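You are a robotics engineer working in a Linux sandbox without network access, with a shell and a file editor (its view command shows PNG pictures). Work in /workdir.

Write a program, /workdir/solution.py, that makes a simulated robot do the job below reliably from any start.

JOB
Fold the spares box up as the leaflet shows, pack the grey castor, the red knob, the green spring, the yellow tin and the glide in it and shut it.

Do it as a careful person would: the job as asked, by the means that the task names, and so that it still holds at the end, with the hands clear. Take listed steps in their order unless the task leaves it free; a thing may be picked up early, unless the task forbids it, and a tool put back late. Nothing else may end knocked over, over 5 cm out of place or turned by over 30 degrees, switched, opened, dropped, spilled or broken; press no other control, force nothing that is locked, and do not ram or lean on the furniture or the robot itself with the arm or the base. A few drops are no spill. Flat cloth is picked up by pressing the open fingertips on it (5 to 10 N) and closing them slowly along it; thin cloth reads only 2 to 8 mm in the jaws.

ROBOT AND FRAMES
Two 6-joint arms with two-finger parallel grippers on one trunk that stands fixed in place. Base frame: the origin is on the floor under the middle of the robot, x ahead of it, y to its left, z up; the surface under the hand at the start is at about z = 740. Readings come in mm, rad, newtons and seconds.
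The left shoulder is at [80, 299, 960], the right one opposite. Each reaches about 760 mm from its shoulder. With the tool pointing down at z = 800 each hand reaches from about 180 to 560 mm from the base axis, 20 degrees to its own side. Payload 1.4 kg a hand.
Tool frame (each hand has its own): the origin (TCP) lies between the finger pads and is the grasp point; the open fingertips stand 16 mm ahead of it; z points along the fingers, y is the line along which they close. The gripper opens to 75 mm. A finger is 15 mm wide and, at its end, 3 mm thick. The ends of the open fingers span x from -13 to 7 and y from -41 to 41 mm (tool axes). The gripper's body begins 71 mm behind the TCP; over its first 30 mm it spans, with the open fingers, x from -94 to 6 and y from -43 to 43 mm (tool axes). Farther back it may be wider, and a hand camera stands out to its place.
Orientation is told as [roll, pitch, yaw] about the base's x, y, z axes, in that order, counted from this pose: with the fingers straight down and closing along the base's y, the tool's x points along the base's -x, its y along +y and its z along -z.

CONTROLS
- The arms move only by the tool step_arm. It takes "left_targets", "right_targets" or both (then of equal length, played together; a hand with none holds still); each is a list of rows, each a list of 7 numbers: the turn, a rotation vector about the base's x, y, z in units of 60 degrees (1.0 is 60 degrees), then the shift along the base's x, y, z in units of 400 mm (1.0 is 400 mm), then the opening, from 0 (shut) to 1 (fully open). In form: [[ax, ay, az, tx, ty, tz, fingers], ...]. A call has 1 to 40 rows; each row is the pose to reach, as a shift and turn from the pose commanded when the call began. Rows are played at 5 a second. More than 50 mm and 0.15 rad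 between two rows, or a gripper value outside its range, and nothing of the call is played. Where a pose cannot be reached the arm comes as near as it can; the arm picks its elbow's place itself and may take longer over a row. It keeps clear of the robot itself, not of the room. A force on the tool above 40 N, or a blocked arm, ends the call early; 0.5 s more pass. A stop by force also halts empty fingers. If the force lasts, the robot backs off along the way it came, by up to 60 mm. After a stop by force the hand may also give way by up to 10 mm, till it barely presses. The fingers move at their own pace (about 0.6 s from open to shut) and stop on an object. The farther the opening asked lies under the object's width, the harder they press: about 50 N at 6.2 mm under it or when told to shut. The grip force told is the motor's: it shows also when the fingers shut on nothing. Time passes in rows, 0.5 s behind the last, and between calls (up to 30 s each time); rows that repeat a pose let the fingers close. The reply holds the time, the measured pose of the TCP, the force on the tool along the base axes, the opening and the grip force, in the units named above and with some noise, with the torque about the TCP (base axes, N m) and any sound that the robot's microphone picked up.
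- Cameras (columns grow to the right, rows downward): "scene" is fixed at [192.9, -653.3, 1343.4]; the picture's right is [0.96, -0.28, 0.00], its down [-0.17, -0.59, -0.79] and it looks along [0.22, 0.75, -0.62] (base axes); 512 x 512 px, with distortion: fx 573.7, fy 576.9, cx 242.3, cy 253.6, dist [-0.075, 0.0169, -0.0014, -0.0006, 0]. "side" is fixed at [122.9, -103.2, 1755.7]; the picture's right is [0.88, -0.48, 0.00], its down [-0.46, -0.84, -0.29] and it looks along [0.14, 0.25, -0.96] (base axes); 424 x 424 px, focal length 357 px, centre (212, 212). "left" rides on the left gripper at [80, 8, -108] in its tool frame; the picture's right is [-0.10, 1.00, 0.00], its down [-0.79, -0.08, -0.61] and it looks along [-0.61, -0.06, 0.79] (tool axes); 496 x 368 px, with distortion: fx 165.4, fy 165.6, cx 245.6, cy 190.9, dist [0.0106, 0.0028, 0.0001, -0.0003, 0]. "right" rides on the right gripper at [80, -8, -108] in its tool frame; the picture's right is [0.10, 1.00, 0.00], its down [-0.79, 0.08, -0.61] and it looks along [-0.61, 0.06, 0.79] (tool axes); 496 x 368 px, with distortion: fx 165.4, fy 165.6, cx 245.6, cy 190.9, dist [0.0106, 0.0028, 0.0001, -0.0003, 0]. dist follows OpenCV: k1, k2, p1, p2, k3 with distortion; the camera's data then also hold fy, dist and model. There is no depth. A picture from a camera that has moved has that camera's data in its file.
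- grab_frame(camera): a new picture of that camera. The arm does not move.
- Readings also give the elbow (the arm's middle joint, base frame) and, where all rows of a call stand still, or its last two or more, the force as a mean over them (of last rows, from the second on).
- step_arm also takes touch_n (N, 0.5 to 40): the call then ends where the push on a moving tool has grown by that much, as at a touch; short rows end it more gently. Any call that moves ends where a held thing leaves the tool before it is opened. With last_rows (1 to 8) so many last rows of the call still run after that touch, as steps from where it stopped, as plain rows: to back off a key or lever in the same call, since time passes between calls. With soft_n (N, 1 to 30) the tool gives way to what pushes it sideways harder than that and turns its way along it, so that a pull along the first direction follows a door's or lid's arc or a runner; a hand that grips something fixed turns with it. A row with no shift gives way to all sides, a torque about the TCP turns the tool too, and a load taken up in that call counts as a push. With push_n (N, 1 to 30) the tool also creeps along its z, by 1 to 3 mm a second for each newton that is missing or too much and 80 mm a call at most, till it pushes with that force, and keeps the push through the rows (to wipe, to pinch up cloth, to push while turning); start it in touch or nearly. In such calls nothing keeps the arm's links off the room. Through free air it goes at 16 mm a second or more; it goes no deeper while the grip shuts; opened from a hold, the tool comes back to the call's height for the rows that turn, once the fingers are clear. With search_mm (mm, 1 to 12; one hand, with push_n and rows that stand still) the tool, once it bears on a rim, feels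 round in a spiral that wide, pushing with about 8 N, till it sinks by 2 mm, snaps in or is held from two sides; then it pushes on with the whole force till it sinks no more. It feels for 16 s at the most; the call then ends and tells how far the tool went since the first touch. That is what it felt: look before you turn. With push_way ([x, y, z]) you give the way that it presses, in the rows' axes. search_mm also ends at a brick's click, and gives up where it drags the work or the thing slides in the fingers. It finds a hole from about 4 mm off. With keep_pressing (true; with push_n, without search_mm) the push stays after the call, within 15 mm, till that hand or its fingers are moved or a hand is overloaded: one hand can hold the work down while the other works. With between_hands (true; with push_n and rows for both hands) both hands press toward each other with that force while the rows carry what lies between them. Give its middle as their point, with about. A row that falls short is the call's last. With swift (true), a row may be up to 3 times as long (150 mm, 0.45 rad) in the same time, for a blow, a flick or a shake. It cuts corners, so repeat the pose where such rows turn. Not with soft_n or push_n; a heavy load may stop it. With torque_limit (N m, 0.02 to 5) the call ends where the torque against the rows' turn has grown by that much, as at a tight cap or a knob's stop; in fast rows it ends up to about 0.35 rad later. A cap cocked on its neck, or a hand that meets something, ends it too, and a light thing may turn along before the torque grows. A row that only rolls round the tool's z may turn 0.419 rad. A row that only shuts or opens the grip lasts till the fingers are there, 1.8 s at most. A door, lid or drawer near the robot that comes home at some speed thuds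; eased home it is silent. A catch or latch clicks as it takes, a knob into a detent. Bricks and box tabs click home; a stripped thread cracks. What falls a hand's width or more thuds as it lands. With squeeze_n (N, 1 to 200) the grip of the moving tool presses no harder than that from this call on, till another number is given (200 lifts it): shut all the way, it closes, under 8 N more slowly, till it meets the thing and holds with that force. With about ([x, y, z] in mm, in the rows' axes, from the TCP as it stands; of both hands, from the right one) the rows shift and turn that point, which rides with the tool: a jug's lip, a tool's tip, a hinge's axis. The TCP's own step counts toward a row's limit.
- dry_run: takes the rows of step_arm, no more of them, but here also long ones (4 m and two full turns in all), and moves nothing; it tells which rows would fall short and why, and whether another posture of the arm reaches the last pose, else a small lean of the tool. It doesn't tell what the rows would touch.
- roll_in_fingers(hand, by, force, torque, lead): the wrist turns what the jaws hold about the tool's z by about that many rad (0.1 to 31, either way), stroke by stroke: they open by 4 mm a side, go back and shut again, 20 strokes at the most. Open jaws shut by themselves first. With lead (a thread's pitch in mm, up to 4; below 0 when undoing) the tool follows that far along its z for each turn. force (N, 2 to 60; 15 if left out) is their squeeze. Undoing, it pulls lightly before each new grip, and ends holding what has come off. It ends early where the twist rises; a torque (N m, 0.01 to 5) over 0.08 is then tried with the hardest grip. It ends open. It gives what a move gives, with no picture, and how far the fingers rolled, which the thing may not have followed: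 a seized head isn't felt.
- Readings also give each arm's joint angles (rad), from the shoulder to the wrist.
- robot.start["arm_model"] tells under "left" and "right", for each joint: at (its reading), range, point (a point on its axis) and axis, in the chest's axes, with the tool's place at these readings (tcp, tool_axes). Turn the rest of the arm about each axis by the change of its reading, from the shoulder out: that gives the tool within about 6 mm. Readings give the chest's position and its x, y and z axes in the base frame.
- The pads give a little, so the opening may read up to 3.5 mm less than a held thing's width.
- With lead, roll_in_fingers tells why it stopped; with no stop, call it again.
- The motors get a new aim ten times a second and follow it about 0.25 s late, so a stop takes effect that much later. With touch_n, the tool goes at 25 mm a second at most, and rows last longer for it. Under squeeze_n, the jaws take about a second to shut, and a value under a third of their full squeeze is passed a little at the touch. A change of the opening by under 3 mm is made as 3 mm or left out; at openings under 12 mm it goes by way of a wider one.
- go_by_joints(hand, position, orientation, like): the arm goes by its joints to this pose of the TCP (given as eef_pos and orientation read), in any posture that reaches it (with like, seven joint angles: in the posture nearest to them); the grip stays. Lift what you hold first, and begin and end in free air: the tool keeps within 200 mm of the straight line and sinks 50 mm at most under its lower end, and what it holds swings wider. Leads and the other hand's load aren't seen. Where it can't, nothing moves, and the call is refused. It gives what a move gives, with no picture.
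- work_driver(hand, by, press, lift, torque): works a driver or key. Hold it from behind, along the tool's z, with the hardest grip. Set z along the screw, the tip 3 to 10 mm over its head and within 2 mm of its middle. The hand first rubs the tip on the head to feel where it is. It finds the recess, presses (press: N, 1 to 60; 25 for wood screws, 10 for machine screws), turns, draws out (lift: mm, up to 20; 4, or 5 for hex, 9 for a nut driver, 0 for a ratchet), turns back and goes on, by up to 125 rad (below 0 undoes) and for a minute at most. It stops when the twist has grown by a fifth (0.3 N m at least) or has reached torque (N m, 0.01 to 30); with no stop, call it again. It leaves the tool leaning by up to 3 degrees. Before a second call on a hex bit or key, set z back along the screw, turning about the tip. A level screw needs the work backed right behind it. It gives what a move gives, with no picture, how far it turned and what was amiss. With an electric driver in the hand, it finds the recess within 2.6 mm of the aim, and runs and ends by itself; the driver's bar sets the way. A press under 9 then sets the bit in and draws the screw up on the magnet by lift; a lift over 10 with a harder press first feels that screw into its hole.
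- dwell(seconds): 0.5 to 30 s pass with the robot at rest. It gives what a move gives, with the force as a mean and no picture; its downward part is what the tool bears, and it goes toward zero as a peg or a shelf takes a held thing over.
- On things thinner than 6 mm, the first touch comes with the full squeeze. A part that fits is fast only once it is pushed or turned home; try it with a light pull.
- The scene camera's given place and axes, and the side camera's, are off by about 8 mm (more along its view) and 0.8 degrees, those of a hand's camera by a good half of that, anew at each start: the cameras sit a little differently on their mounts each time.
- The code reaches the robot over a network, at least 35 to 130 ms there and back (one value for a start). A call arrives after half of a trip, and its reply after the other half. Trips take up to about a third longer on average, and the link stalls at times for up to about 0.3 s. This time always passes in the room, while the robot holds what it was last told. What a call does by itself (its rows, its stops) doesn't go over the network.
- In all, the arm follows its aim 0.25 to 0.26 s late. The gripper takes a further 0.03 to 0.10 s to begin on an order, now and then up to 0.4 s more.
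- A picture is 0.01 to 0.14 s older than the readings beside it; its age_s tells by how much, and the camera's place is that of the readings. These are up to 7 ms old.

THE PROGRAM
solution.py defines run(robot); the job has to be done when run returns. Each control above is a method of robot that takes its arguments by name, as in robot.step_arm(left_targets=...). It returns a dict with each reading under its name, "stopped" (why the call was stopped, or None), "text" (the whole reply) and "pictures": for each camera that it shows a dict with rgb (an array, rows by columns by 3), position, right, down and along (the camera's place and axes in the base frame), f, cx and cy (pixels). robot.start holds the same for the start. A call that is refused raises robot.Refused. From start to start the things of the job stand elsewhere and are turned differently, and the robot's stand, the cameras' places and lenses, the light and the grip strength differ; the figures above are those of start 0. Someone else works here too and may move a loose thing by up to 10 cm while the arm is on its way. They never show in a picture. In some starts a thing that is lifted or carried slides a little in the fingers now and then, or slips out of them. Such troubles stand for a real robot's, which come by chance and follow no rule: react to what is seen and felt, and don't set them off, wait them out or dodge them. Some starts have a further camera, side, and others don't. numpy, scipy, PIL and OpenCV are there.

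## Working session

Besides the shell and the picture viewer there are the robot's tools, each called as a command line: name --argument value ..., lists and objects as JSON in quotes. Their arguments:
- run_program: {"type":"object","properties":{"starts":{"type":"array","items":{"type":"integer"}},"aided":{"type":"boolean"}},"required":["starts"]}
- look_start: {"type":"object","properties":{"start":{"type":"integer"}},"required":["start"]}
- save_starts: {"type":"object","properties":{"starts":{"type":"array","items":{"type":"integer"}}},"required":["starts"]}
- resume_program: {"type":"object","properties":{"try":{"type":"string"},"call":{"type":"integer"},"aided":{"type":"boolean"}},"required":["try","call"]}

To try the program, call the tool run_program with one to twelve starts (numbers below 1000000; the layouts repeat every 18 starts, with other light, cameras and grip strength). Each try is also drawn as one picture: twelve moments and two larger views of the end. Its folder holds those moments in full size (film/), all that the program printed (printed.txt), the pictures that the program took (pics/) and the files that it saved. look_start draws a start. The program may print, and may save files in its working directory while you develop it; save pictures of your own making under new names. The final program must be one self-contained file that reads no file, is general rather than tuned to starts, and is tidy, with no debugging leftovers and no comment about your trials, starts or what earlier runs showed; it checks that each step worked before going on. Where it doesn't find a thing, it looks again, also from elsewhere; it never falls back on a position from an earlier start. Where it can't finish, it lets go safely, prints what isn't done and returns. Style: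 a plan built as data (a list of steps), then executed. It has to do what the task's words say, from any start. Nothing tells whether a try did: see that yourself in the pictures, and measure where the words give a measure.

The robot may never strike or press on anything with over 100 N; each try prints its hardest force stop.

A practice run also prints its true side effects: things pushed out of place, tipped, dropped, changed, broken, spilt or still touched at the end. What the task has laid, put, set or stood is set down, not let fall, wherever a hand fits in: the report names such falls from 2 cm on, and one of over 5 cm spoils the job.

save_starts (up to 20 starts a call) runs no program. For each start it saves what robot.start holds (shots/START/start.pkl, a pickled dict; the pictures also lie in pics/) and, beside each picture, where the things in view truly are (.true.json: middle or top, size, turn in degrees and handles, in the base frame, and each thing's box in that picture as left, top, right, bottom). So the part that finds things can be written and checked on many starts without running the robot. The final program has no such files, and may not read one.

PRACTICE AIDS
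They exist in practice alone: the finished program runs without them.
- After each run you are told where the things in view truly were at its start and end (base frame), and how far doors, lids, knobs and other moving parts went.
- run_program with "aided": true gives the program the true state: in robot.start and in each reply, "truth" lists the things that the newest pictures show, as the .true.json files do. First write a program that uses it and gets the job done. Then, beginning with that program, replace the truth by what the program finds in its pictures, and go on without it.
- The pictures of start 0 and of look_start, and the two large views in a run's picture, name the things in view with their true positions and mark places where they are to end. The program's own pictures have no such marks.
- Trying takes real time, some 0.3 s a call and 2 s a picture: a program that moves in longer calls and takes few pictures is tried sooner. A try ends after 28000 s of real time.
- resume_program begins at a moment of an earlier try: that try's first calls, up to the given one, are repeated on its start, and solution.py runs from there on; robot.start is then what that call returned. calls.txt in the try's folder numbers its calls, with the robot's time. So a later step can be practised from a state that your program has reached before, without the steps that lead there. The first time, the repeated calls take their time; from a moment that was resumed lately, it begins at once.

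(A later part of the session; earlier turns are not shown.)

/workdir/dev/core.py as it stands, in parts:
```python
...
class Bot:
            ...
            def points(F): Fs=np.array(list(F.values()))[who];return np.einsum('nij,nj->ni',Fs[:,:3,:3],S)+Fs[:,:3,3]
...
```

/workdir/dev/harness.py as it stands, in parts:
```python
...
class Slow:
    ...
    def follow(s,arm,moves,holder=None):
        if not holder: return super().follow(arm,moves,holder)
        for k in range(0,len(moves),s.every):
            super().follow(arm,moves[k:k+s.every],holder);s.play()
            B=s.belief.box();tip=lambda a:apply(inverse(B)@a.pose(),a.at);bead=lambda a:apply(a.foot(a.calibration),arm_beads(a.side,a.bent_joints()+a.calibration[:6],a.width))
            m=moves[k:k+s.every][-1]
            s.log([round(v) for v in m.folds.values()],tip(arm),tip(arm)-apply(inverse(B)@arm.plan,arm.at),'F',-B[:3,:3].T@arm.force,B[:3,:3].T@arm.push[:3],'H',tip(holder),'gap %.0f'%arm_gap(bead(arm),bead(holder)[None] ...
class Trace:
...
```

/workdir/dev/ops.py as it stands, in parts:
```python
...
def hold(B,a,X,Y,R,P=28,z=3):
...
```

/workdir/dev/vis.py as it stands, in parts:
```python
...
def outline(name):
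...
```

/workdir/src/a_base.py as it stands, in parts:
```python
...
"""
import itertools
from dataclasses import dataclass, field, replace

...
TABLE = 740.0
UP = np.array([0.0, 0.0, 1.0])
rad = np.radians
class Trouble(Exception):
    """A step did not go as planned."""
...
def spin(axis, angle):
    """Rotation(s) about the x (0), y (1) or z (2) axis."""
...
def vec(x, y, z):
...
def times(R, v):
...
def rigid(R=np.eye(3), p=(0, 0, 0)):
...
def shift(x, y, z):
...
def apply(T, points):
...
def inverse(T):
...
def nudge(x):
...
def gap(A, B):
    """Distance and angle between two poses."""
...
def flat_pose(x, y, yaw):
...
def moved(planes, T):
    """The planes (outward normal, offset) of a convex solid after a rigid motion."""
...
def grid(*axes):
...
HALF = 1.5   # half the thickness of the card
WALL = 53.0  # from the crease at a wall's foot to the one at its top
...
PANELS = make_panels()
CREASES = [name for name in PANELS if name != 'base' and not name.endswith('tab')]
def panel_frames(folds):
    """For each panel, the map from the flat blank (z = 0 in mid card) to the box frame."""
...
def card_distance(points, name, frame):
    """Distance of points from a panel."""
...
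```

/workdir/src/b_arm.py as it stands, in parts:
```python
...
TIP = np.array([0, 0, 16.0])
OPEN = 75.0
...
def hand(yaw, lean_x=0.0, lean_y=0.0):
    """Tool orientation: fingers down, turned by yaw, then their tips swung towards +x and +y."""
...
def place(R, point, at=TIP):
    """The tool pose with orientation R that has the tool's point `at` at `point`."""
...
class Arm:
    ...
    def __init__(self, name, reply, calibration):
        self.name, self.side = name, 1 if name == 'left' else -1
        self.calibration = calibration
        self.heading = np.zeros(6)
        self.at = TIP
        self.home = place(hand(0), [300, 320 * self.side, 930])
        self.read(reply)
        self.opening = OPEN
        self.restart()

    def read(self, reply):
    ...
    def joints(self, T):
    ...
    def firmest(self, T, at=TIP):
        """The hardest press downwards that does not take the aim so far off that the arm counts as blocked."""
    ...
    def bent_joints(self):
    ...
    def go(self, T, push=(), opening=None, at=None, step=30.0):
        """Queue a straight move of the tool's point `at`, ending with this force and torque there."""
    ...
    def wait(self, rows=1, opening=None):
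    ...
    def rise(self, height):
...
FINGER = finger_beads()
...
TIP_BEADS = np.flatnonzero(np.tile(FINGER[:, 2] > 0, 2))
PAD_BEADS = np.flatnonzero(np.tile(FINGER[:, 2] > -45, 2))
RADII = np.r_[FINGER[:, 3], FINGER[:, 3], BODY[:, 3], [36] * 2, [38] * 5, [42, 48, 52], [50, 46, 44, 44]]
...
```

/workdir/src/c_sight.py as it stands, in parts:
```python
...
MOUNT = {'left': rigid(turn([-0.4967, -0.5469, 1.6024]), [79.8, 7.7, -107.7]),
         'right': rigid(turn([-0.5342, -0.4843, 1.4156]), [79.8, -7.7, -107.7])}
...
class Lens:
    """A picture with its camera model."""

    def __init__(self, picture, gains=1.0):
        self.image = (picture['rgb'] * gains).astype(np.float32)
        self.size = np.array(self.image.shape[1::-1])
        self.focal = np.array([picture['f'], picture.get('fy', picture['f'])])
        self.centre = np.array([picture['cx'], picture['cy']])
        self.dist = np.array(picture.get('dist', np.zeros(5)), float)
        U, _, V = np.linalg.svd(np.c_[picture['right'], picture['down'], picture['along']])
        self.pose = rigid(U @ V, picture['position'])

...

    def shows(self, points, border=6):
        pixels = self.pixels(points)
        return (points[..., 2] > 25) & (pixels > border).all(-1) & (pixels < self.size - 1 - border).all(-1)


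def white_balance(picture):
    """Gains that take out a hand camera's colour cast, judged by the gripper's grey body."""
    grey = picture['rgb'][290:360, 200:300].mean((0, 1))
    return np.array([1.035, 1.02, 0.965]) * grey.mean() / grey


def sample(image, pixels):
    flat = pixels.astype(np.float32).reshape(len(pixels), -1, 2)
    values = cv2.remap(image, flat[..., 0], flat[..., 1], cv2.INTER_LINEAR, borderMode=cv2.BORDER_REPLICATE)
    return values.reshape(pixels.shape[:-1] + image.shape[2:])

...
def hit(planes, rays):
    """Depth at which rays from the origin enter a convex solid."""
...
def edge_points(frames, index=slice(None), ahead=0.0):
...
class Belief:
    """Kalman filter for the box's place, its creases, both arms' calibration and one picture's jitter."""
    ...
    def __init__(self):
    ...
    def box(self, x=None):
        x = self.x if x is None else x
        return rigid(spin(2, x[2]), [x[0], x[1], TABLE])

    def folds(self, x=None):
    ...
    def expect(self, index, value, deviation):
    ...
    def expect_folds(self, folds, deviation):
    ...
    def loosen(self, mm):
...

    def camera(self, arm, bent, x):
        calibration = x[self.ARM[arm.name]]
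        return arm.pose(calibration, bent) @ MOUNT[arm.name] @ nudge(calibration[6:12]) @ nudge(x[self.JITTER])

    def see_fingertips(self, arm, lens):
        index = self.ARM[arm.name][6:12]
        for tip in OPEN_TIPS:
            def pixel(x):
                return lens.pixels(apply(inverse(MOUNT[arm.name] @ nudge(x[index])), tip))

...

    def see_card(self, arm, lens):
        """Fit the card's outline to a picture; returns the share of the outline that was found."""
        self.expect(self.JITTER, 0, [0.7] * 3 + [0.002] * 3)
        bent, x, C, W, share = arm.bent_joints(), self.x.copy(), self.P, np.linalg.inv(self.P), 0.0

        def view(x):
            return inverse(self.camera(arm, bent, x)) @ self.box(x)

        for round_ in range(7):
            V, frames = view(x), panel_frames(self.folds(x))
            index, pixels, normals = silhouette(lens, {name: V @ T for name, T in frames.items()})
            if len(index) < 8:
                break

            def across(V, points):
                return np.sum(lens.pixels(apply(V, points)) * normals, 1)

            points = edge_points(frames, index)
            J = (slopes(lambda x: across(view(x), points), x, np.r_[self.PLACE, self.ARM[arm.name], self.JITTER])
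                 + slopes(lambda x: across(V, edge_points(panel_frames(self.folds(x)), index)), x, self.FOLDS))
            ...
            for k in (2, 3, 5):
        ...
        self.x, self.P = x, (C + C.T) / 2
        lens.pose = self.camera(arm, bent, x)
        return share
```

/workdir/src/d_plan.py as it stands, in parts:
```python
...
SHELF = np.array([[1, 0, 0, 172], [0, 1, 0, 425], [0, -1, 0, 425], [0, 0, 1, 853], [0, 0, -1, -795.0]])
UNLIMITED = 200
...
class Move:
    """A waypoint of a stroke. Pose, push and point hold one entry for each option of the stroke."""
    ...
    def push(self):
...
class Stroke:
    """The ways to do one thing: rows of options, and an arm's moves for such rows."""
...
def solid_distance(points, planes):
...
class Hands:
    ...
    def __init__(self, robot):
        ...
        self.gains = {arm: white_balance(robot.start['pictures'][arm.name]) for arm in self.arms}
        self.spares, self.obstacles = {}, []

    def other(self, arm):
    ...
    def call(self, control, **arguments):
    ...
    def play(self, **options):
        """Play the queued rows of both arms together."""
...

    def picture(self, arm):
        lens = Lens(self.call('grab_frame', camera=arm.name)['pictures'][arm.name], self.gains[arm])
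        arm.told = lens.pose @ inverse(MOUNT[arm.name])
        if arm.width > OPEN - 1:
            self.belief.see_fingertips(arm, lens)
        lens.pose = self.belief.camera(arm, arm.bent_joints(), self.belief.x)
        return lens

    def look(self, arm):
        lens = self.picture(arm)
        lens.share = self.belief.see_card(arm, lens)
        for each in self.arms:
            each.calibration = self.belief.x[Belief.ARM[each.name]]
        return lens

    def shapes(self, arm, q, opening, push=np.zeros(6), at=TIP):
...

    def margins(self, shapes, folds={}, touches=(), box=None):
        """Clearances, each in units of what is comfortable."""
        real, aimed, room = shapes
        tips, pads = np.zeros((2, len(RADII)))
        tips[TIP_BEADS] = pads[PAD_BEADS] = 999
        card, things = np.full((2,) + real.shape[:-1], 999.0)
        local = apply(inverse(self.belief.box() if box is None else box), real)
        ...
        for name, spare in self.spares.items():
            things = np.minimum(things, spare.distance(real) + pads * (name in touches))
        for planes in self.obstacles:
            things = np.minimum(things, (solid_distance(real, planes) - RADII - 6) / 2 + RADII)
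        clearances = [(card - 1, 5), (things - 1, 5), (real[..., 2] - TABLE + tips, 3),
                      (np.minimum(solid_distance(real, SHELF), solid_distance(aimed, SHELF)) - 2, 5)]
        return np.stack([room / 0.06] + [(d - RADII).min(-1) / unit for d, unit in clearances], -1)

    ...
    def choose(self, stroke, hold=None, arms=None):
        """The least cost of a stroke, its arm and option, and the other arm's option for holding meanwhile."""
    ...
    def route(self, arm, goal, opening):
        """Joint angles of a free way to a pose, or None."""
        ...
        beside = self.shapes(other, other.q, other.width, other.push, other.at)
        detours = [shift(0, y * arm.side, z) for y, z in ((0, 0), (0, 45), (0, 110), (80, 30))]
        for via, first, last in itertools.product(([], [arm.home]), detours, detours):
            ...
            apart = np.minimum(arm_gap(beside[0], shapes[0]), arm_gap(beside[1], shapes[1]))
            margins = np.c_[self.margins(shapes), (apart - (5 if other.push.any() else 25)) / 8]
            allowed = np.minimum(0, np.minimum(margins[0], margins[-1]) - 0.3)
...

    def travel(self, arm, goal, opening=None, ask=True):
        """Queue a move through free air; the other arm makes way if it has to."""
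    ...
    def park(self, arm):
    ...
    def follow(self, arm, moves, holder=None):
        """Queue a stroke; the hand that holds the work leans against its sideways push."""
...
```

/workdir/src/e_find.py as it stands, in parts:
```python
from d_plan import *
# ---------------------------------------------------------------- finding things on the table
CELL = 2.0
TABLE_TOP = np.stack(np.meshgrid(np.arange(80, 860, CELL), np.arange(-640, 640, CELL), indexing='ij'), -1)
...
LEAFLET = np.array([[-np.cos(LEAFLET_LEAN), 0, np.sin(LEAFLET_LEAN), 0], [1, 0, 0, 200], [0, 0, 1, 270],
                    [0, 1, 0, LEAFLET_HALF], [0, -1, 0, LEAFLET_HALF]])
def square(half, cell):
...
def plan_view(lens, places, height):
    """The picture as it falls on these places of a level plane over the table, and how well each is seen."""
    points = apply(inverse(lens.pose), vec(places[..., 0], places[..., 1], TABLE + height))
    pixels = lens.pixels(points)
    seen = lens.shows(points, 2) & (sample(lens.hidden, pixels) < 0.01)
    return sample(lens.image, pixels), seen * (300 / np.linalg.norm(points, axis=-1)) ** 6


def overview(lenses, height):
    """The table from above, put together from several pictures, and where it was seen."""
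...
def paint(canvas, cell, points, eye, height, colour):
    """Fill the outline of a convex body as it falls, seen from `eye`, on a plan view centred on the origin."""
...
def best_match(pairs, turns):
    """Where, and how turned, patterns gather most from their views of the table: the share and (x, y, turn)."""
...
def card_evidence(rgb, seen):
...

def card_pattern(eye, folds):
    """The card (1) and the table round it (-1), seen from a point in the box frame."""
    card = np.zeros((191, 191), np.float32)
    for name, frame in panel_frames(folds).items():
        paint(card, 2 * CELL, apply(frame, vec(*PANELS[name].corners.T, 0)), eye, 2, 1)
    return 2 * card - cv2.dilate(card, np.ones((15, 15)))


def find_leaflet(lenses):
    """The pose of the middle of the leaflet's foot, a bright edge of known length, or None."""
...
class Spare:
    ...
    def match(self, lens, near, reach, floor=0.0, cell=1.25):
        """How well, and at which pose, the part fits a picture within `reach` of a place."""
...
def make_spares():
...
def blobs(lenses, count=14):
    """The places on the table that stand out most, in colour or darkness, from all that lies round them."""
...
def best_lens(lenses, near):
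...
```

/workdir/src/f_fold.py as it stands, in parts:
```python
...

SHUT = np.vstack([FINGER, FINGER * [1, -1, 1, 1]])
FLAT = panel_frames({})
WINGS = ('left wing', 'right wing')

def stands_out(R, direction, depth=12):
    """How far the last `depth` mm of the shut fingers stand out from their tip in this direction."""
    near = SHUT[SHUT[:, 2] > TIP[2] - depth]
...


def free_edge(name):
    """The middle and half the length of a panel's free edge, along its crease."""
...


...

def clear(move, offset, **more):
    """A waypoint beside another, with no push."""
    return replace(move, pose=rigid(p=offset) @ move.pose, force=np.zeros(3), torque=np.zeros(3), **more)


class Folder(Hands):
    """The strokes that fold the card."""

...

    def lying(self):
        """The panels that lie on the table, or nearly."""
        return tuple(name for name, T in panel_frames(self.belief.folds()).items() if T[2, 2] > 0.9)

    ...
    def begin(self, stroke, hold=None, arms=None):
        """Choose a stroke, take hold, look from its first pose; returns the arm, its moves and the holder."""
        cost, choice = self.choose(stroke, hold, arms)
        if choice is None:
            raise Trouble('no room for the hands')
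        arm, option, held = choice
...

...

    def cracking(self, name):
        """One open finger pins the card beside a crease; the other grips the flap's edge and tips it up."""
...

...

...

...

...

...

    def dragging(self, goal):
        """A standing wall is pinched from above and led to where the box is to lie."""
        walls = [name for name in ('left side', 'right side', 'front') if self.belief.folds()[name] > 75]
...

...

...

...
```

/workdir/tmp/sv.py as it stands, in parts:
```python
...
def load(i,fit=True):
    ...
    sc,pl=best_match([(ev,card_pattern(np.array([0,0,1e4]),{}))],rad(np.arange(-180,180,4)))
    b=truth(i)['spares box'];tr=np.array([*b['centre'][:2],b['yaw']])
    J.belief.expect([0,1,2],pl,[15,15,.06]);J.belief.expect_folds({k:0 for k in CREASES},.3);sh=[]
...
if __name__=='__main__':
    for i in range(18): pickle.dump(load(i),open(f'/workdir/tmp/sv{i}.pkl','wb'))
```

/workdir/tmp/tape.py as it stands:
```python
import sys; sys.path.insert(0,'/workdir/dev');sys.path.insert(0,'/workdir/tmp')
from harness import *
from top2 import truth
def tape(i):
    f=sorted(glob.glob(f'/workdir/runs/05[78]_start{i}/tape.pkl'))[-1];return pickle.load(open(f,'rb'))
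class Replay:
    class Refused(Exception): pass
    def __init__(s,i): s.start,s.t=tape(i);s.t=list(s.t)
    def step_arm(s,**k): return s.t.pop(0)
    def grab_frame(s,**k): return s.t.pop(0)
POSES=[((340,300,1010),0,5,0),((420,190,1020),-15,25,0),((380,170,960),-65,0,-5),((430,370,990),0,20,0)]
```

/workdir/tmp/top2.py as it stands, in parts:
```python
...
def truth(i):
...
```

```bash
cd /workdir/tmp; cat > t2.py <<'E'
from sv import *
W={}
for i in range(18):
    J,V=pickle.load(open(f'sv{i}.pkl','rb'));T=truth(i);F=find_leaflet(V[2:]);b=T['spares box']
    off=J.belief.x[:2]-b['centre'][:2];F[:2,3]-=off
    P={}
    for n in make_spares():
        c=np.array(T[n]['centre'][:2]);y=rad(T[n]['yaw']+90)
        if 'castor' in n: c=c-[23,2]
        P[n]=flat_pose(*c,y)
    W[i]=dict(box=np.array([*b['centre'][:2],rad(b['yaw'])]),leaflet=F,spares=P)
    B=flat_pose(*W[i]['box']);pts=apply(B,edge_points(panel_frames({})))
    print(i,b['centre'][:2],b['yaw'],'leaflet',int(F[0,3]),int(F[1,3]),round(np.degrees(np.arctan2(F[1,0],F[0,0]))),'gap %.0f'%solid_distance(pts,moved(LEAFLET,F)).min(),'nearx %.0f'%pts[:,0].min())
pickle.dump(W,open('worlds.pkl','wb'))
R=pickle.load(open('map.pkl','rb'))
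keys=list(next(iter(R.values())));print(keys)
for yaw in (0,-15,15):
  for x in (340,360,380,400,420):
    for y in (-70,-20,30):
        c=R[x,y,yaw];print(x,y,yaw,' '.join('%3.1f'%min(v,9.9) for v in c.values()))
E
python3 t2.py
```

```text
0 [341.0, 47.0] -12.0 leaflet 595 113 0 gap 60 nearx 174
1 [343.0, -37.0] 25.0 leaflet 531 78 6 gap 20 nearx 116
2 [325.0, -40.0] -9.0 leaflet 558 95 -8 gap 53 nearx 162
3 [379.0, -30.0] -9.0 leaflet 566 122 9 gap 3 nearx 216
4 [380.0, -38.0] 2.0 leaflet 659 -66 2 gap 111 nearx 228
5 [323.0, -19.0] -24.0 leaflet 570 120 8 gap 16 nearx 142
6 [499.0, -163.0] -2.0 leaflet 754 -164 0 gap 90 nearx 347
7 [409.0, -158.0] -7.0 leaflet 626 11 -2 gap 47 nearx 249
8 [444.0, -48.0] -14.0 leaflet 667 47 15 gap 2 nearx 274
9 [378.0, -168.0] 4.0 leaflet 575 -60 -3 gap 27 nearx 223
10 [323.0, -126.0] -28.0 leaflet 579 -17 3 gap 16 nearx 139
11 [344.0, 61.0] -9.0 leaflet 599 50 -3 gap 81 nearx 181
12 [434.0, -121.0] -15.0 leaflet 625 -109 -7 gap 16 nearx 263
13 [447.0, -7.0] -8.0 leaflet 624 154 3 gap 4 nearx 285
14 [268.0, 21.0] -162.0 leaflet 532 -130 0 gap 51 nearx 93
15 [410.0, 18.0] -3.0 leaflet 632 19 0 gap 60 nearx 257
16 [466.0, -51.0] -11.0 leaflet 766 0 0 gap 103 nearx 300
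17 [384.0, -124.0] 17.0 leaflet 641 -13 -2 gap 67 nearx 182
['c left side', 'f left side', 'c right side', 'f right side', 'c inner', 'right back ear', 'right front ear', 'left back ear', 'left front ear', 'roll', 'c left wing', 'f left wing', 'c right wing', 'f right wing', 'c flap', 'f flap']
340 -70 0 9.9 9.9 0.0 1.2 0.2 1.3 1.5 9.9 9.9 1.4 9.9 9.9 0.0 1.4 0.4 1.1
340 -20 0 9.9 9.9 0.1 1.4 0.2 1.3 1.3 9.9 9.9 1.3 9.9 9.9 0.0 1.8 0.4 1.5
340 30 0 9.9 9.9 0.1 1.2 0.4 1.3 1.3 9.9 9.9 1.2 9.9 9.9 0.0 2.4 0.4 2.3
360 -70 0 9.9 9.9 0.1 1.4 0.2 1.3 1.6 9.9 9.9 1.4 1.8 9.9 0.0 1.5 0.4 1.1
360 -20 0 9.9 9.9 0.4 1.6 0.2 1.2 1.3 9.9 9.9 1.3 1.7 9.9 0.0 1.9 0.4 1.7
360 30 0 9.9 9.9 0.4 1.6 0.5 1.3 1.2 9.9 9.9 1.2 1.9 9.9 0.0 2.4 0.4 2.4
380 -70 0 1.0 7.8 0.3 1.7 0.2 1.3 1.6 3.0 9.9 1.4 0.2 3.4 0.0 1.7 0.4 1.3
380 -20 0 1.0 6.4 0.7 2.0 0.2 1.2 1.3 9.9 9.9 1.2 0.2 3.4 0.0 2.0 0.4 1.8
380 30 0 1.0 6.6 0.7 1.8 0.6 1.3 1.2 9.9 4.0 1.2 0.2 4.8 0.0 2.9 0.4 2.6
400 -70 0 0.4 2.9 0.2 2.4 0.2 9.9 1.7 2.9 9.9 1.4 0.3 2.0 0.0 2.2 0.4 1.4
400 -20 0 0.6 2.9 0.7 2.5 0.3 1.2 1.2 3.6 9.9 1.2 0.1 2.0 0.0 2.4 0.4 2.0
400 30 0 0.5 2.9 0.6 2.4 0.8 1.3 1.3 9.9 3.3 1.2 0.1 2.7 0.0 3.3 0.4 2.6
420 -70 0 0.5 1.2 0.3 2.9 0.2 9.9 1.8 2.9 9.9 1.4 0.4 1.5 0.1 2.6 0.4 1.5
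420 -20 0 0.8 1.5 0.8 2.8 0.4 1.6 1.3 3.6 9.9 1.3 0.2 1.5 0.0 3.2 0.4 2.3
420 30 0 0.8 1.4 0.7 2.8 0.9 1.4 9.9 9.9 3.4 1.2 0.2 2.4 0.0 3.9 0.4 2.8
340 -70 -15 2.2 9.9 0.0 1.0 0.5 1.4 1.3 9.9 9.9 1.4 0.2 2.3 0.0 2.4 0.4 1.3
340 -20 -15 2.6 9.9 0.0 1.1 0.6 1.7 1.7 9.9 9.9 1.3 0.1 2.8 0.0 3.1 0.4 2.2
340 30 -15 9.9 9.9 0.1 0.9 0.8 1.8 2.2 2.7 9.9 1.3 0.1 3.3 0.0 3.2 0.4 2.6
360 -70 -15 1.2 9.9 0.0 1.0 0.2 9.9 1.3 9.9 9.9 1.2 0.4 2.1 0.0 3.2 0.4 1.6
360 -20 -15 0.6 5.1 0.2 1.2 0.3 1.6 1.5 9.9 9.9 1.2 0.4 2.1 0.0 3.5 0.4 2.2
360 30 -15 0.9 4.4 0.1 0.8 0.5 1.9 2.0 2.4 9.9 1.1 0.2 3.3 0.0 3.9 0.4 2.6
380 -70 -15 0.2 3.7 0.1 1.3 0.2 9.9 1.3 9.9 3.3 1.3 0.5 1.7 0.2 4.9 0.4 1.9
380 -20 -15 0.5 3.4 0.4 1.2 0.4 1.6 1.4 9.9 3.4 1.2 0.4 1.7 0.1 4.4 0.4 2.4
380 30 -15 0.5 2.9 0.4 1.0 0.6 1.8 1.9 2.2 3.5 1.1 0.4 3.3 0.0 4.5 0.4 2.8
400 -70 -15 0.3 2.1 0.4 1.4 0.2 9.9 1.4 9.9 2.9 1.4 0.6 1.4 9.9 9.9 0.4 2.0
400 -20 -15 0.4 2.1 0.7 1.4 0.6 9.9 1.4 3.5 3.0 1.2 0.5 1.5 9.9 6.0 0.4 2.5
400 30 -15 0.6 1.7 1.1 1.4 0.7 1.8 1.7 2.0 3.2 1.1 0.4 2.2 0.1 5.1 0.4 3.0
420 -70 -15 0.4 1.4 0.7 1.8 0.3 9.9 1.5 9.9 3.0 1.5 0.8 1.6 9.9 9.9 0.4 2.2
420 -20 -15 0.6 1.2 1.0 1.6 0.8 9.9 1.3 3.6 2.7 1.2 0.7 1.5 9.9 9.9 0.4 2.7
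420 30 -15 0.7 1.4 1.4 1.8 0.9 9.9 1.8 1.9 2.8 1.2 0.5 2.0 9.9 9.9 0.4 3.1
340 -70 15 9.9 9.9 0.0 0.9 0.2 9.9 2.0 9.9 1.8 1.5 9.9 9.9 0.1 1.7 9.9 1.2
340 -20 15 9.9 9.9 0.1 0.9 0.2 2.0 1.8 9.9 3.1 1.3 9.9 9.9 0.1 1.7 9.9 1.5
340 30 15 2.6 9.9 0.0 1.1 0.2 1.5 1.6 9.9 9.9 1.2 9.9 9.9 0.1 2.3 9.9 2.1
360 -70 15 1.3 4.4 0.0 1.0 0.2 9.9 2.0 9.9 1.8 1.5 9.9 9.9 0.0 1.2 1.7 1.2
360 -20 15 0.9 4.5 0.1 0.8 0.2 1.9 1.9 9.9 2.7 1.2 9.9 9.9 0.0 1.7 1.6 1.4
360 30 15 0.8 5.3 0.1 1.2 0.3 1.4 1.5 9.9 9.9 1.2 9.9 9.9 0.1 2.1 1.6 2.1
380 -70 15 0.8 2.8 0.1 1.2 0.2 9.9 2.0 3.5 1.7 1.6 9.9 9.9 0.0 1.5 0.8 1.2
380 -20 15 0.5 3.0 0.6 1.1 0.2 1.7 1.8 3.5 2.4 1.3 9.9 9.9 0.0 1.7 0.7 1.6
380 30 15 0.3 3.7 0.4 1.2 0.3 1.4 1.7 3.3 9.9 1.2 9.9 9.9 0.0 2.4 0.7 2.2
400 -70 15 0.5 1.7 0.4 1.5 0.2 9.9 1.9 3.0 1.7 1.7 1.9 9.9 0.0 1.5 0.6 1.0
400 -20 15 0.8 1.8 1.0 1.5 0.2 1.6 1.8 3.2 2.3 1.4 1.8 9.9 0.0 1.7 0.6 1.4
400 30 15 0.4 2.1 0.7 1.3 0.4 1.3 9.9 2.9 9.9 1.2 1.8 9.9 0.0 2.1 0.5 2.2
420 -70 15 0.5 1.6 2.4 2.3 0.2 9.9 2.0 2.7 1.7 1.8 0.3 9.9 0.0 1.6 0.4 1.1
420 -20 15 0.8 1.3 1.4 1.8 0.2 1.6 9.9 2.8 2.1 1.5 0.3 9.9 0.0 1.7 0.4 1.5
420 30 15 0.5 1.2 1.0 1.6 0.5 1.3 9.9 2.6 9.9 1.2 0.3 9.9 0.0 2.7 0.4 2.4
```

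```bash
cd /workdir; python3 - <<'E'
def sub(p,*pairs):
    s=open(p).read()
    for a,b in pairs:
        assert s.count(a)==1,(p,a,s.count(a))
        s=s.replace(a,b)
    open(p,'w').write(s)
sub('src/c_sight.py',
('''    def shows(self, points, border=6):
        pixels = self.pixels(points)
        return (points[..., 2] > 25) & (pixels > border).all(-1) & (pixels < self.size - 1 - border).all(-1)
''','''    def shows(self, points, border=6):
        pixels = self.pixels(points)
        inside = (pixels > border).all(-1) & (pixels < self.size - 1 - border).all(-1)
        return (points[..., 2] > 25) & inside & (sample(self.hidden, pixels) < 0.01)

    def hide(self, centres, radii, solid):
        """Mark the part of the picture that these spheres and this convex solid cover."""
        pixels = np.stack(np.meshgrid(*[np.arange(1.5, n, 4) for n in self.size]), -1)
        rays, centres = self.rays(pixels).reshape(-1, 3), apply(inverse(self.pose), centres)
        distance = np.linalg.norm(centres, axis=1)
        radii, apart = radii + 2 + 0.03 * distance, distance > radii + 32
        covered = rays @ centres[apart].T > np.outer(np.linalg.norm(rays, axis=1), np.sqrt((distance ** 2 - radii ** 2)[apart]))
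        covered = covered.any(1) | (hit(moved(solid, inverse(self.pose)), rays) < np.inf)
        self.hidden = cv2.resize(np.float32(covered.reshape(pixels.shape[:2])), tuple(self.size))
'''),
('''    def see_card(self, arm, lens):''','''    def see_card(self, lens):'''),
('''        bent, x, C, W, share = arm.bent_joints(), self.x.copy(), self.P, np.linalg.inv(self.P), 0.0

        def view(x):
            return inverse(self.camera(arm, bent, x)) @ self.box(x)
''','''        x, C, W, share = self.x.copy(), self.P, np.linalg.inv(self.P), np.nan

        def view(x):
            return inverse(self.camera(lens, x)) @ self.box(x)
'''),
("self.ARM[arm.name], self.JITTER])","self.ARM[lens.arm.name], self.JITTER])"),
('''        lens.pose = self.camera(arm, bent, x)
''','''        lens.pose = self.camera(lens, x)
        self.x[self.JITTER] = 0
'''),
('''    def camera(self, arm, bent, x):
        calibration = x[self.ARM[arm.name]]
        return arm.pose(calibration, bent) @ MOUNT[arm.name] @ nudge(calibration[6:12]) @ nudge(x[self.JITTER])

    def see_fingertips(self, arm, lens):
        index = self.ARM[arm.name][6:12]
''','''    def camera(self, lens, x):
        arm, calibration = lens.arm, x[self.ARM[lens.arm.name]]
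        return arm.pose(calibration, lens.bent) @ MOUNT[arm.name] @ nudge(calibration[6:12]) @ nudge(x[self.JITTER])

    def see_fingertips(self, lens):
        index = self.ARM[lens.arm.name][6:12]
'''),
("inverse(MOUNT[arm.name] @ nudge(x[index]))","inverse(MOUNT[lens.arm.name] @ nudge(x[index]))"),
('''        x = self.x if x is None else x
        return rigid(spin(2, x[2]), [x[0], x[1], TABLE])
''','''        return flat_pose(*(self.x if x is None else x)[self.PLACE])
'''),
('''    def __init__(self, picture, gains=1.0):
''','''    def __init__(self, picture, gains, arm):
        self.arm, self.bent, self.hidden = arm, None, None
'''))
sub('src/d_plan.py',
('''        lens = Lens(self.call('grab_frame', camera=arm.name)['pictures'][arm.name], self.gains[arm])
        arm.told = lens.pose @ inverse(MOUNT[arm.name])
        if arm.width > OPEN - 1:
            self.belief.see_fingertips(arm, lens)
        lens.pose = self.belief.camera(arm, arm.bent_joints(), self.belief.x)
        return lens

    def look(self, arm):
        lens = self.picture(arm)
        lens.share = self.belief.see_card(arm, lens)
        for each in self.arms:
            each.calibration = self.belief.x[Belief.ARM[each.name]]
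        return lens
''','''        lens = Lens(self.call('grab_frame', camera=arm.name)['pictures'][arm.name], self.gains[arm], arm)
        arm.told = lens.pose @ inverse(MOUNT[arm.name])
        lens.bent = arm.bent_joints()
        if arm.width > OPEN - 1:
            self.belief.see_fingertips(lens)
        lens.pose = self.belief.camera(lens, self.belief.x)
        bodies = [self.shapes(each, each.joints(each.pose()), each.width)[0] for each in self.arms]
        lens.hide(np.vstack(bodies), np.tile(RADII, 2), SHELF + [0, 0, 0, 10])
        return lens

    def fit(self, lenses):
        """Learn from these pictures if they show the card about where it is thought to be; says whether they do."""
        belief = copy.deepcopy(self.belief)
        shares = [share for share in map(belief.see_card, lenses) if share >= 0]
        if shares and np.mean(shares) < 0.5:
            return False
        self.belief = belief
        for arm in self.arms:
            arm.calibration = belief.x[Belief.ARM[arm.name]]
        return True

    def look(self, arm):
        lens = self.picture(arm)
        if not self.fit([lens]):
            raise Trouble('the box is not where it was')
        return lens
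'''),
('''    def margins(self, shapes, folds={}, touches=(), box=None):
        """Clearances, each in units of what is comfortable."""
        real, aimed, room = shapes
        tips, pads = np.zeros((2, len(RADII)))
        tips[TIP_BEADS] = pads[PAD_BEADS] = 999
''','''    def margins(self, shapes, folds={}, touches=(), box=None, bulk=0.0):
        """Clearances, each in units of what is comfortable; `bulk` is how far a load stands out from the fingertips."""
        real, aimed, room = shapes
        tips, pads = np.zeros((2, len(RADII)))
        tips[TIP_BEADS] = pads[PAD_BEADS] = 999
        radii = RADII + bulk * (tips > 0)
'''),
('''            things = np.minimum(things, spare.distance(real) + pads * (name in touches))
''','''            if spare.pose is not None:
                things = np.minimum(things, spare.distance(real) + pads * (name in touches))
'''),
("(real[..., 2] - TABLE + tips, 3)","(real[..., 2] - TABLE + tips * (bulk == 0), 3)"),
("[(d - RADII).min(-1) / unit","[(d - radii).min(-1) / unit"),
("margins = np.c_[self.margins(shapes), ","margins = np.c_[self.margins(shapes, bulk=arm.bulk), "),
("((0, 0), (0, 45), (0, 110), (80, 30))]","((0, 0), (0, 45), (0, 110), (80, 30))]"),
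)
sub('src/b_arm.py',("        self.at = TIP\n","        self.at, self.bulk = TIP, 0.0\n"))
sub('src/a_base.py',("import itertools\n","import copy\nimport itertools\n"))
sub('src/e_find.py',("    seen = lens.shows(points, 2) & (sample(lens.hidden, pixels) < 0.01)\n    return sample(lens.image, pixels), seen * (300","    return sample(lens.image, pixels), lens.shows(points, 2) * (300"),
("    pixels = lens.pixels(points)\n    return sample(lens.image, pixels),","    return sample(lens.image, lens.pixels(points)),"))
s=open('src/e_find.py').read()
s+='''

class Finder(Hands):
    """Looking at the table."""

    FIRST_VIEWS = [((295, 300, 930), 0, 0), ((400, 200, 1020), -10, 14), ((380, 170, 960), -65, 0)]
    MORE_VIEWS = [((430, 370, 990), 0, 20), ((270, 430, 930), 45, 0), ((310, 130, 960), -20, 0)]
    CLOSE_VIEWS = [((350, 150, 880), 0, 0), ((320, 170, 840), -50, 0), ((340, 180, 825), 10, 20)]

    def views(self, views):
        """Pictures by both hands; a view is the left fingertips' place, yaw and lean, mirrored for the right."""
        lenses = []
        for point, yaw, lean in views:
            ready = []
            for arm in self.arms:
                goal = place(hand(yaw * arm.side, lean), np.multiply(point, [1, arm.side, 1]))
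                shapes = self.shapes(arm, arm.joints(goal), OPEN)
                if self.margins(shapes).min() > 0.8 and self.route(arm, goal, OPEN):
                    self.travel(arm, goal, OPEN).wait(2)
                    self.play()
                    ready.append(arm)
            lenses += map(self.picture, ready)
        return lenses

    def settle(self, lenses):
        for lens in lenses:
            lens.pose = self.belief.camera(lens, self.belief.x)
        return lenses

    def find_blank(self, lenses):
        flat = card_pattern(1e4 * UP, {})
        share, found = best_match([(card_evidence(*overview(lenses, 2)), flat)], rad(np.arange(-180, 180, 4)))
        self.belief.expect(Belief.PLACE, found, [15, 15, 0.06])
        self.belief.expect_folds(dict.fromkeys(CREASES, 0), 0.3)
        return share > 0.35 and self.fit(lenses)

    def find_spares(self, lenses, names):
        """Give each of these spares the place where it fits best; says whether all were found."""
        fits = []
        for near in blobs(lenses):
            if all(solid_distance(vec(*near, TABLE + 10), planes) > 0 for planes in self.obstacles):
                lens, floor = best_lens(lenses, near), 2 * HALF * self.on_card(near)
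                fits += [(*spare.match(lens, near, 16, floor), name) for name, spare in self.spares.items()]
        found = {}
        for score, pose, name in sorted(fits, key=lambda fit: -fit[0]):
            if score > 0.6 and name not in found and all(gap(pose, other)[0] > 25 for other in found.values()):
                found[name] = pose
        for name in names:
            self.spares[name].pose = found.get(name)
        return set(names) <= set(found)

    def on_card(self, point):
        local = apply(inverse(self.belief.box()), vec(*point, TABLE))
        return any(card_distance(local, name, frame) < 2 and frame[2, 2] > 0.9
                   for name, frame in panel_frames(self.belief.folds()).items())

    def survey(self):
        """Find the blank, the leaflet and the spares, and calibrate both arms on the blank's outline."""
        self.spares, self.obstacles, lenses = make_spares(), [], self.views(self.FIRST_VIEWS)
        if not self.find_blank(lenses):
            lenses += self.views(self.MORE_VIEWS)
            if not self.find_blank(lenses):
                raise Trouble('the blank was not found')
        self.first_place = self.belief.box()
        for views in (self.CLOSE_VIEWS, []):
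            leaflet = find_leaflet(self.settle(lenses))
            self.obstacles = [] if leaflet is None else [moved(LEAFLET, leaflet)]
            for lens in self.views(views):
                self.fit([lens])
        self.seek(list(self.spares), lenses)

    def seek(self, names, lenses):
        if not self.find_spares(lenses, names):
            more = self.views(self.MORE_VIEWS)
            self.fit(more)
            if not self.find_spares(lenses + more, names):
                raise Trouble('not found: ' + ', '.join(name for name in names if self.spares[name].pose is None))

    def likeliest(self, lenses, guesses):
        """Of these guesses at some creases, the one that best explains where the pictures show card."""
        box, places = self.belief.box(), square(380, CELL)
        places = apply(box, vec(places[..., 0], places[..., 1], 0))[..., :2]
        scores = np.zeros(len(guesses))
        for lens in lenses:
            evidence = card_evidence(*plan_view(lens, places, 2))
            eye = apply(inverse(box), lens.pose[:3, 3])
            scores += [np.sum(evidence * card_mask(eye, self.belief.folds() | guess, CELL)) for guess in guesses]
        return guesses[np.argmax(scores - 2e-3 * np.arange(len(guesses)))]

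    def inspect(self, guesses=()):
        """Look at the box with both hands: where it lies now, and which of these guesses at its creases holds."""
        x, y = self.belief.x[:2]
        views = [((np.clip(x + 10, 310, 400), 170, 965), -25, 2)]
        for attempt in range(2):
            lenses = self.views(self.FIRST_VIEWS[:2] if attempt else views)
            for moved_ in (False, True):
                if moved_:
                    self.find_box(lenses)
                if guesses:
                    self.belief.expect_folds(self.likeliest(lenses, guesses), 4)
                if self.fit(lenses):
                    return lenses
        raise Trouble('the box does not look as it should')

    def find_box(self, lenses):
        for spread in (40, 8):
            to_box = inverse(self.belief.box())
            pairs = [(card_evidence(*plan_view(lens, TABLE_TOP, 2)),
                      card_pattern(apply(to_box, lens.pose[:3, 3]), self.belief.folds())) for lens in lenses]
            _, found = best_match(pairs, self.belief.x[2] + rad(np.linspace(-spread, spread, 17)))
            self.belief.expect(Belief.PLACE, found, [7, 7, 0.04])
'''
s=s.replace('''def card_pattern(eye, folds):
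    """The card (1) and the table round it (-1), seen from a point in the box frame."""
    card = np.zeros((191, 191), np.float32)
    for name, frame in panel_frames(folds).items():
        paint(card, 2 * CELL, apply(frame, vec(*PANELS[name].corners.T, 0)), eye, 2, 1)
    return 2 * card''','''def card_mask(eye, folds, cell):
    """Where the card falls on the table, seen from a point in the box frame."""
    card = np.zeros((2 * int(380 // cell) + 1,) * 2, np.float32)
    for name, frame in panel_frames(folds).items():
        paint(card, cell, apply(frame, vec(*PANELS[name].corners.T, 0)), eye, 2, 1)
    return card


def card_pattern(eye, folds):
    """The card (1) and the table round it (-1)."""
    card = card_mask(eye, folds, 2 * CELL)
    return 2 * card''')
open('src/e_find.py','w').write(s)
E
sed -i 's/^from d_plan import \*/from e_find import */; s/class Folder(Hands)/class Folder(Mover)/' src/f_fold.py
```

```text
(no output)
```

```bash
cd /workdir; cat > src/e_move.py <<'E'
from e_find import *
# ---------------------------------------------------------------- holding, sliding and carrying

SHUT = np.vstack([FINGER, FINGER * [1, -1, 1, 1]])
PAD = np.array([-1, 0, 7.0])
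FLOOR = 2 * HALF
INSIDE = np.array([[-80, -52], [80, 63]])  # the part of the floor that wings and flap leave free
HANDY = np.array([400, -15])               # where the arms get at all sides of the box


def stands_out(R, direction, depth=12):
    """How far the last `depth` mm of the shut fingers stand out from their tip in this direction."""
    near = SHUT[SHUT[:, 2] > TIP[2] - depth]
    way = times(np.swapaxes(R, -1, -2), direction)
    return np.max(way @ (near[:, :3] - TIP).T + near[:, 3], -1)


def clear(move, offset, **more):
    """A waypoint beside another, with no push."""
    return replace(move, pose=rigid(p=offset) @ move.pose, force=np.zeros(3), torque=np.zeros(3), **more)


def stations(way, step):
    """Places (x, y, yaw) of the box along a way, about `step` apart."""
    legs = [np.linspace(a, b, int(np.linalg.norm((b - a) * [1, 1, 250]) / step) + 2)[1:] for a, b in zip(way, way[1:])]
    return np.vstack([way[0], *legs])


class Mover(Finder):
    """Strokes that hold the card down, slide it, and carry the spares."""

    def lying(self):
        """The panels that lie on the table, or nearly."""
        return tuple(name for name, T in panel_frames(self.belief.folds()).items() if T[2, 2] > 0.9)

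    def holding(self, xs, ys, best, on_wall=False, leans=(-28, 0, 28), way=()):
        """Shut fingers press the card down at one of these places, if they can near `best`, and lead it along `way`."""
        touches = ('front', 'top', 'inner', 'flap', 'left front ear', 'right front ear') if on_wall else self.lying()

        def moves(arm, options):
            x, y, yaw, lean_x, lean_y = options.T
            R, box = hand(yaw, lean_x, lean_y), self.belief.box()
            low = FLOOR + WALL * on_wall + stands_out(R, -UP)
            over = [Move(box @ place(R, vec(x, y, low + z)), step=20, touches=touches * (z < 9)) for z in (70, 6, 0)]
            down, press = replace(over[2], force=-11 * UP, step=3, pause=1), arm.firmest(over[2].pose)
            cost = np.hypot(lean_x, lean_y) / 80
            if len(way):
                return [*over[:2], replace(down, cost=cost),
                        *[replace(down, pose=flat_pose(*to) @ inverse(box) @ down.pose, box=flat_pose(*to)) for to in way[1:]]]
            return [*over[:2], down, replace(over[2], force=vec(0, 0, -press), cost=cost + (19 - press) / 5)]

        def mismatch(options, work):
            return np.hypot(*(options[:, :2] - best(work)).T) / 80

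        options, frames = grid(xs, ys, range(-135, 181, 45), (-20, 0, 20), leans), panel_frames(self.belief.folds())
        off_card = np.min([card_distance(options[:, :3] * [1, 1, 0], name, frames[name]) for name in self.lying()], 0)
        return Stroke(options[(off_card < 2) | on_wall], moves, mismatch)

    def chosen(self, stroke, hold=None, arms=None):
        choice = self.choose(stroke, hold, arms)[1]
        if choice is None:
            raise Trouble('no room for the hands')
        return choice

    def begin(self, stroke, hold=None):
        """Choose a stroke, take hold, look from its first pose; returns the arm, its moves and the holder."""
        arm, option, held = self.chosen(stroke, hold)
        holder = self.other(arm) if hold else None
        if holder:
            first = hold.moves(holder, held)[0]
            self.travel(holder, first.pose, 0).wait(1)
            self.play()
            self.look(holder)
            *down, press = hold.moves(holder, held)
            self.follow(holder, down)
            self.play()
            holder.go(holder.pose(), press.push())
            self.play()
        else:
            self.park(self.other(arm))
        first = stroke.moves(arm, option)[0]
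        self.travel(arm, first.pose, first.opening).wait(1)
        self.play()
        self.look(arm)
        return arm, stroke.moves(arm, option), holder

    def end(self, holder):
        if holder:
            holder.rise(18)
            self.play()
        self.belief.loosen(3)

    def slide(self, way):
        """Both hands press on the card, far apart, and lead it along a way of places (x, y, yaw)."""
        front = self.holding((-35, 0, 35), (-105, -35), None, way=way)
        lid = self.holding((-35, 0, 35), (170, 215), lambda work: (0, 215), way=way)
        arm, option, held = self.chosen(front, lid)
        strokes = {arm: (front, option), self.other(arm): (lid, held)}
        for arm, (stroke, option) in strokes.items():
            self.travel(arm, stroke.moves(arm, option)[0].pose, 0).wait(1)
            self.play()
        for arm in strokes:
            self.look(arm)
        for arm, (stroke, option) in strokes.items():
            self.follow(arm, stroke.moves(arm, option)[:3])
        self.play()
        grips = {arm: inverse(self.belief.box()) @ arm.plan for arm in strokes}
        for station in stations([self.belief.x[Belief.PLACE], *way[1:]], 7)[1:]:
            for arm, grip in grips.items():
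                goal = flat_pose(*station) @ grip
                ahead = goal[:3, 3] - arm.plan[:3, 3]
                arm.go(goal, self.SLIDE * ahead / max(np.linalg.norm(ahead), 1) - 11 * UP)
            self.level()
        for arm in strokes:
            arm.wait(3)
        self.play()
        for arm in strokes:
            arm.go(arm.pose(), -9 * UP).rise(18)
        self.play()
        self.belief.expect(Belief.PLACE, way[-1], [10, 10, 0.05])
        self.inspect()
    SLIDE = 3

    def card_points(self, places):
        """Points round the card's panels with the box at each of these places."""
        return apply(flat_pose(*np.transpose(places))[:, None], edge_points(panel_frames(self.belief.folds()))[::5])

    def way_to(self, goal):
        """A way for the box that keeps it off the leaflet and the shelf, or None."""
        start = self.belief.x[Belief.PLACE]
        nearer = [min(start[0], goal[0]) - back for back in (0, 25)]
        for via in [[], *[[np.r_[x, start[1:]]] for x in nearer], *[[np.r_[x, start[1:]], np.r_[x, goal[1:]]] for x in nearer]]:
            points = self.card_points(stations([start, *via, goal], 12))
            room = np.min([solid_distance(points, planes).min(1) for planes in [SHELF - [0, 0, 0, -4], *self.obstacles]], 0)
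            if room[-1] > 14 and room.min() > min(room[0] - 0.5, 12):
                return [start, *via, goal]
        return None

    def near_card(self, way):
        """The spares on the table that the card would come close to on this way."""
        points = self.card_points(stations(way, 15))
        room = np.r_[np.full(len(points) - 1, 16), 30]
        return [name for name, spare in self.spares.items()
                if name not in self.packed and (spare.distance(points).min(1) < room).any()]

    def effort(self, strokes, goal, without=()):
        """What the strokes would cost with the box at this place and these spares out of the way."""
        trial = copy.copy(self)
        trial.belief, trial.spares = copy.deepcopy(self.belief), {k: v for k, v in self.spares.items() if k not in without}
        trial.belief.x[Belief.PLACE] = goal
        overhang = self.first_edge - 40 - self.card_points([goal])[..., 0].min()
        return strokes(trial) + max(overhang, 0) / 20

    def make_room(self, strokes, easy):
        """Slide the box, and set spares aside, unless the strokes (a function that rates them) are easy as things lie."""
        here = self.belief.x[Belief.PLACE]
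        best, choice = self.effort(strokes, here) - 0.6, None
        if best < easy:
            return
        straight = np.pi * np.round(here[2] / np.pi)
        goals = grid(range(320, 441, 20), HANDY[1] + np.arange(-120, 121, 40), straight + rad([-22, -14, -7, 0, 7, 14, 22]))
        odd = np.linalg.norm((goals - [*HANDY, straight]) / [50, 150, 0.6], axis=1) + np.linalg.norm((goals - here) / [500, 500, 2], axis=1)
        tried = 0
        for goal in [here, *goals[np.argsort(odd)]]:
            way = [here] if goal is here else self.way_to(goal)
            if way is None:
                continue
            blocking = self.near_card(way)
            cost = self.effort(strokes, goal, blocking) + 0.2 * len(blocking)
            if cost < best:
                best, choice = cost, (way, blocking)
            tried += 1
            if best < easy + tried / 12:
                break
        if choice:
            way, blocking = choice
            for name in blocking:
                self.set_aside(name, way)
            if len(way) > 1:
                self.slide([self.belief.x[Belief.PLACE], *way[1:]])

    def carrying(self, name, goals, costs):
        """A spare is taken from above and set down in one of these poses."""
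        spare = self.spares[name]

        def moves(arm, options):
            yaw, lean, goal = options.T
            grasp = place(spin(2, rad(yaw)) @ hand(0, lean), spare.grip_height * UP, PAD)
            pick, put, width = spare.pose @ grasp, goals[np.int32(goal)] @ grasp, spare.width

            def move(pose, height, opening, **more):
                return Move(shift(0, 0, height) @ pose, opening, touches=(name,), **more)

            cost = costs[np.int32(goal)] + abs(lean - 10) / 50 + abs(np.sin(rad(yaw))) * 2 * bool(spare.period)
            return [move(pick, 70, OPEN, cost=cost), move(pick, 40, min(width + 36, OPEN), pause=1),
                    move(pick, 0, min(width + 36, OPEN), step=8, pause=1), move(pick, 0, width, grip=width, pause=5),
                    move(pick, 60, width, grip=width, step=15), move(put, 75, width, grip=width, pause=1),
                    move(put, 12, width, grip=width, step=12), move(put, 0, width, grip=width, force=-1.5 * UP, step=3, pause=2),
                    move(put, 0, width + 9, pause=3), move(put, 70, width + 9, step=12)]

        yaws = (-20, 0, 20, 160, 180, 200) if spare.period else range(0, 360, 20)
        return Stroke(grid(yaws, (-10, 5, 20, 32, 44), range(len(goals))), moves)

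    def sight(self, arm, name):
        """Look for a spare where it should be; says how far off it is."""
        spare, lens = self.spares[name], self.picture(arm)
        self.fit([lens])
        for reach in (20, 120):
            score, pose = spare.match(lens, spare.pose[:2, 3], reach, spare.pose[2, 3] - TABLE)
            others = [other.pose for other in self.spares.values() if other is not spare and other.pose is not None]
            if score > 0.66 and all(gap(pose, other)[0] > 22 for other in others):
                if spare.period:
                    turns = [pose @ rigid(spin(2, a)) for a in rad(np.arange(0, 360, spare.period))]
                    pose = min(turns, key=lambda turned: gap(turned, spare.pose)[1])
                (distance, angle), spare.pose = gap(pose, spare.pose), pose
                return distance + 20 * angle
        raise Trouble(f'the {name} is not where it was')

    def carry(self, name, goals, costs):
        spare, stroke = self.spares[name], self.carrying(name, goals, costs)
        for _ in range(4):
            arm, option, _ = self.chosen(stroke)
            self.park(self.other(arm))
            self.travel(arm, stroke.moves(arm, option)[0].pose, OPEN).wait(2)
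            self.play()
            if self.sight(arm, name) < 9:
                break
        self.follow(arm, stroke.moves(arm, option)[1:2])
        self.play()
        if self.sight(arm, name) > 9:
            raise Trouble(f'the {name} has moved')
        moves = stroke.moves(arm, option)
        self.follow(arm, moves[1:3])
        self.play()
        self.follow(arm, moves[3:4])
        self.play(squeeze_n=30)
        self.check_load(arm, name)
        arm.load, arm.bulk = moves[2], 26.0
        self.follow(arm, moves[4:5])
        self.play()
        self.check_load(arm, name)
        self.travel(arm, moves[5].pose).wait(1)
        self.play()
        self.check_load(arm, name)
        self.follow(arm, moves[6:8])
        self.play()
        self.check_load(arm, name)
        arm.load, arm.bulk, spare.pose = None, 0.0, goals[int(option[2])]
        self.follow(arm, moves[8:])
        self.play(squeeze_n=UNLIMITED)
        return arm

    def check_load(self, arm, name):
        if not -8 < arm.width - self.spares[name].width < 14:
            raise Trouble(f'the {name} is not in the fingers')

    def set_aside(self, name, way):
        """Carry a spare to the nearest free place that is well clear of the box's way."""
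        spare, last = self.spares[name], way[-1]
        card = self.card_points([*stations(way, 15), [*HANDY, np.pi * np.round(last[2] / np.pi)]]).reshape(-1, 3)
        spots = grid(np.arange(max(self.first_edge + 20, 240), 570, 20), self.middle + np.arange(-520, 521, 20), [TABLE + 10])
        room = [np.linalg.norm(spots[:, None] - card[::3], axis=-1).min(1) - 15,
                *[solid_distance(spots, planes) - 30 for planes in self.obstacles],
                *[other.distance(spots) for other in self.spares.values() if other is not spare]]
        cost = np.linalg.norm(spots - spare.pose[:3, 3], axis=1) / 150 + np.exp((65 - np.min(room, 0)) / 12)
        best = np.argsort(cost)[:8]
        x, y, yaw = np.r_[tuple(np.c_[spots[best, :2], np.full(len(best), a)] for a in rad(np.arange(0, 360, 45)))].T
        self.carry(name, flat_pose(x, y, yaw), np.tile(cost[best], 8))

    def pack(self, name, slot):
        """Set a spare down in the box, as near to its slot as the others let it lie."""
        spare, box = self.spares[name], self.belief.box()
        yaws = rad((0, 90, 180, 270) if spare.period == 180 else (-12, 0, 12, 168, 180, 192) if spare.period else range(0, 360, 30))
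        x, y, yaw = grid(slot[0] + np.arange(-120, 121, 6), slot[1] + np.arange(-90, 91, 6), yaws).T
        local = rigid(spin(2, yaw), vec(x, y, FLOOR))
        centres, radii = apply(local[:, None], spare.balls * [1, 1, 0]), spare.balls[:, 2]
        to_walls = np.minimum(centres[..., :2] - INSIDE[0], INSIDE[1] - centres[..., :2]).min(-1) + 6
        room = np.min([to_walls, *[self.spares[other].distance(apply(box, centres)) for other in self.packed]], 0) - radii
        cost = np.hypot(x - slot[0], y - slot[1]) / 20 + np.exp((4 - room.min(1)) / 2)
        best = np.argsort(cost)[:5 * len(yaws)]
        arm = self.carry(name, box @ local[best], cost[best])
        self.sight(arm, name)
        if not self.in_box(name):
            raise Trouble(f'the {name} does not lie well in the box')
        self.packed.append(name)

    def in_box(self, name):
        spare = self.spares[name]
        centres = apply(inverse(self.belief.box()) @ spare.pose, spare.balls * [1, 1, 0])[:, :2]
        return (np.minimum(centres - INSIDE[0], INSIDE[1] + [0, 10] - centres).min(1) - spare.balls[:, 2]).min() > -6
E
python3 - <<'E'
def sub(p,*pairs):
    s=open(p).read()
    for a,b in pairs:
        assert s.count(a)==1,(p,a,s.count(a))
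        s=s.replace(a,b)
    open(p,'w').write(s)
def cut(s,a,b):
    i=s.index(a);j=s.index(b,i) if b else len(s);return s[:i]+s[j:]
p='src/f_fold.py';s=open(p).read()
s=s.replace('from e_find import *','from e_move import *').replace("SHUT = np.vstack([FINGER, FINGER * [1, -1, 1, 1]])\n","")
s=cut(s,'def stands_out','def free_edge');s=cut(s,'def clear(','class Folder');s=cut(s,'    def lying(','    def cracking');s=cut(s,'\n    def dragging',None)
open(p,'w').write(s)
sub('src/d_plan.py',("        self.spares, self.obstacles = {}, []\n","        self.spares, self.packed, self.obstacles = {}, [], []\n"),
("    def picture(self, arm):",'''    def level(self):
        """Let the arm with fewer queued rows wait for the other."""
        for arm in self.arms:
            arm.wait(max(len(self.other(arm).rows) - len(arm.rows), 0))

    def picture(self, arm):'''))
sub('src/b_arm.py',("self.at, self.bulk = TIP, 0.0","self.at, self.load, self.bulk = TIP, None, 0.0"))
sub('src/e_find.py',("        self.first_place = self.belief.box()\n","""        outline = apply(self.belief.box(), edge_points(panel_frames({})))
        self.first_edge, self.middle = outline[:, 0].min(), outline[:, 1].mean()
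"""))
E
cat src/g_lid.py | head -3
```

```text
from f_fold import *
```

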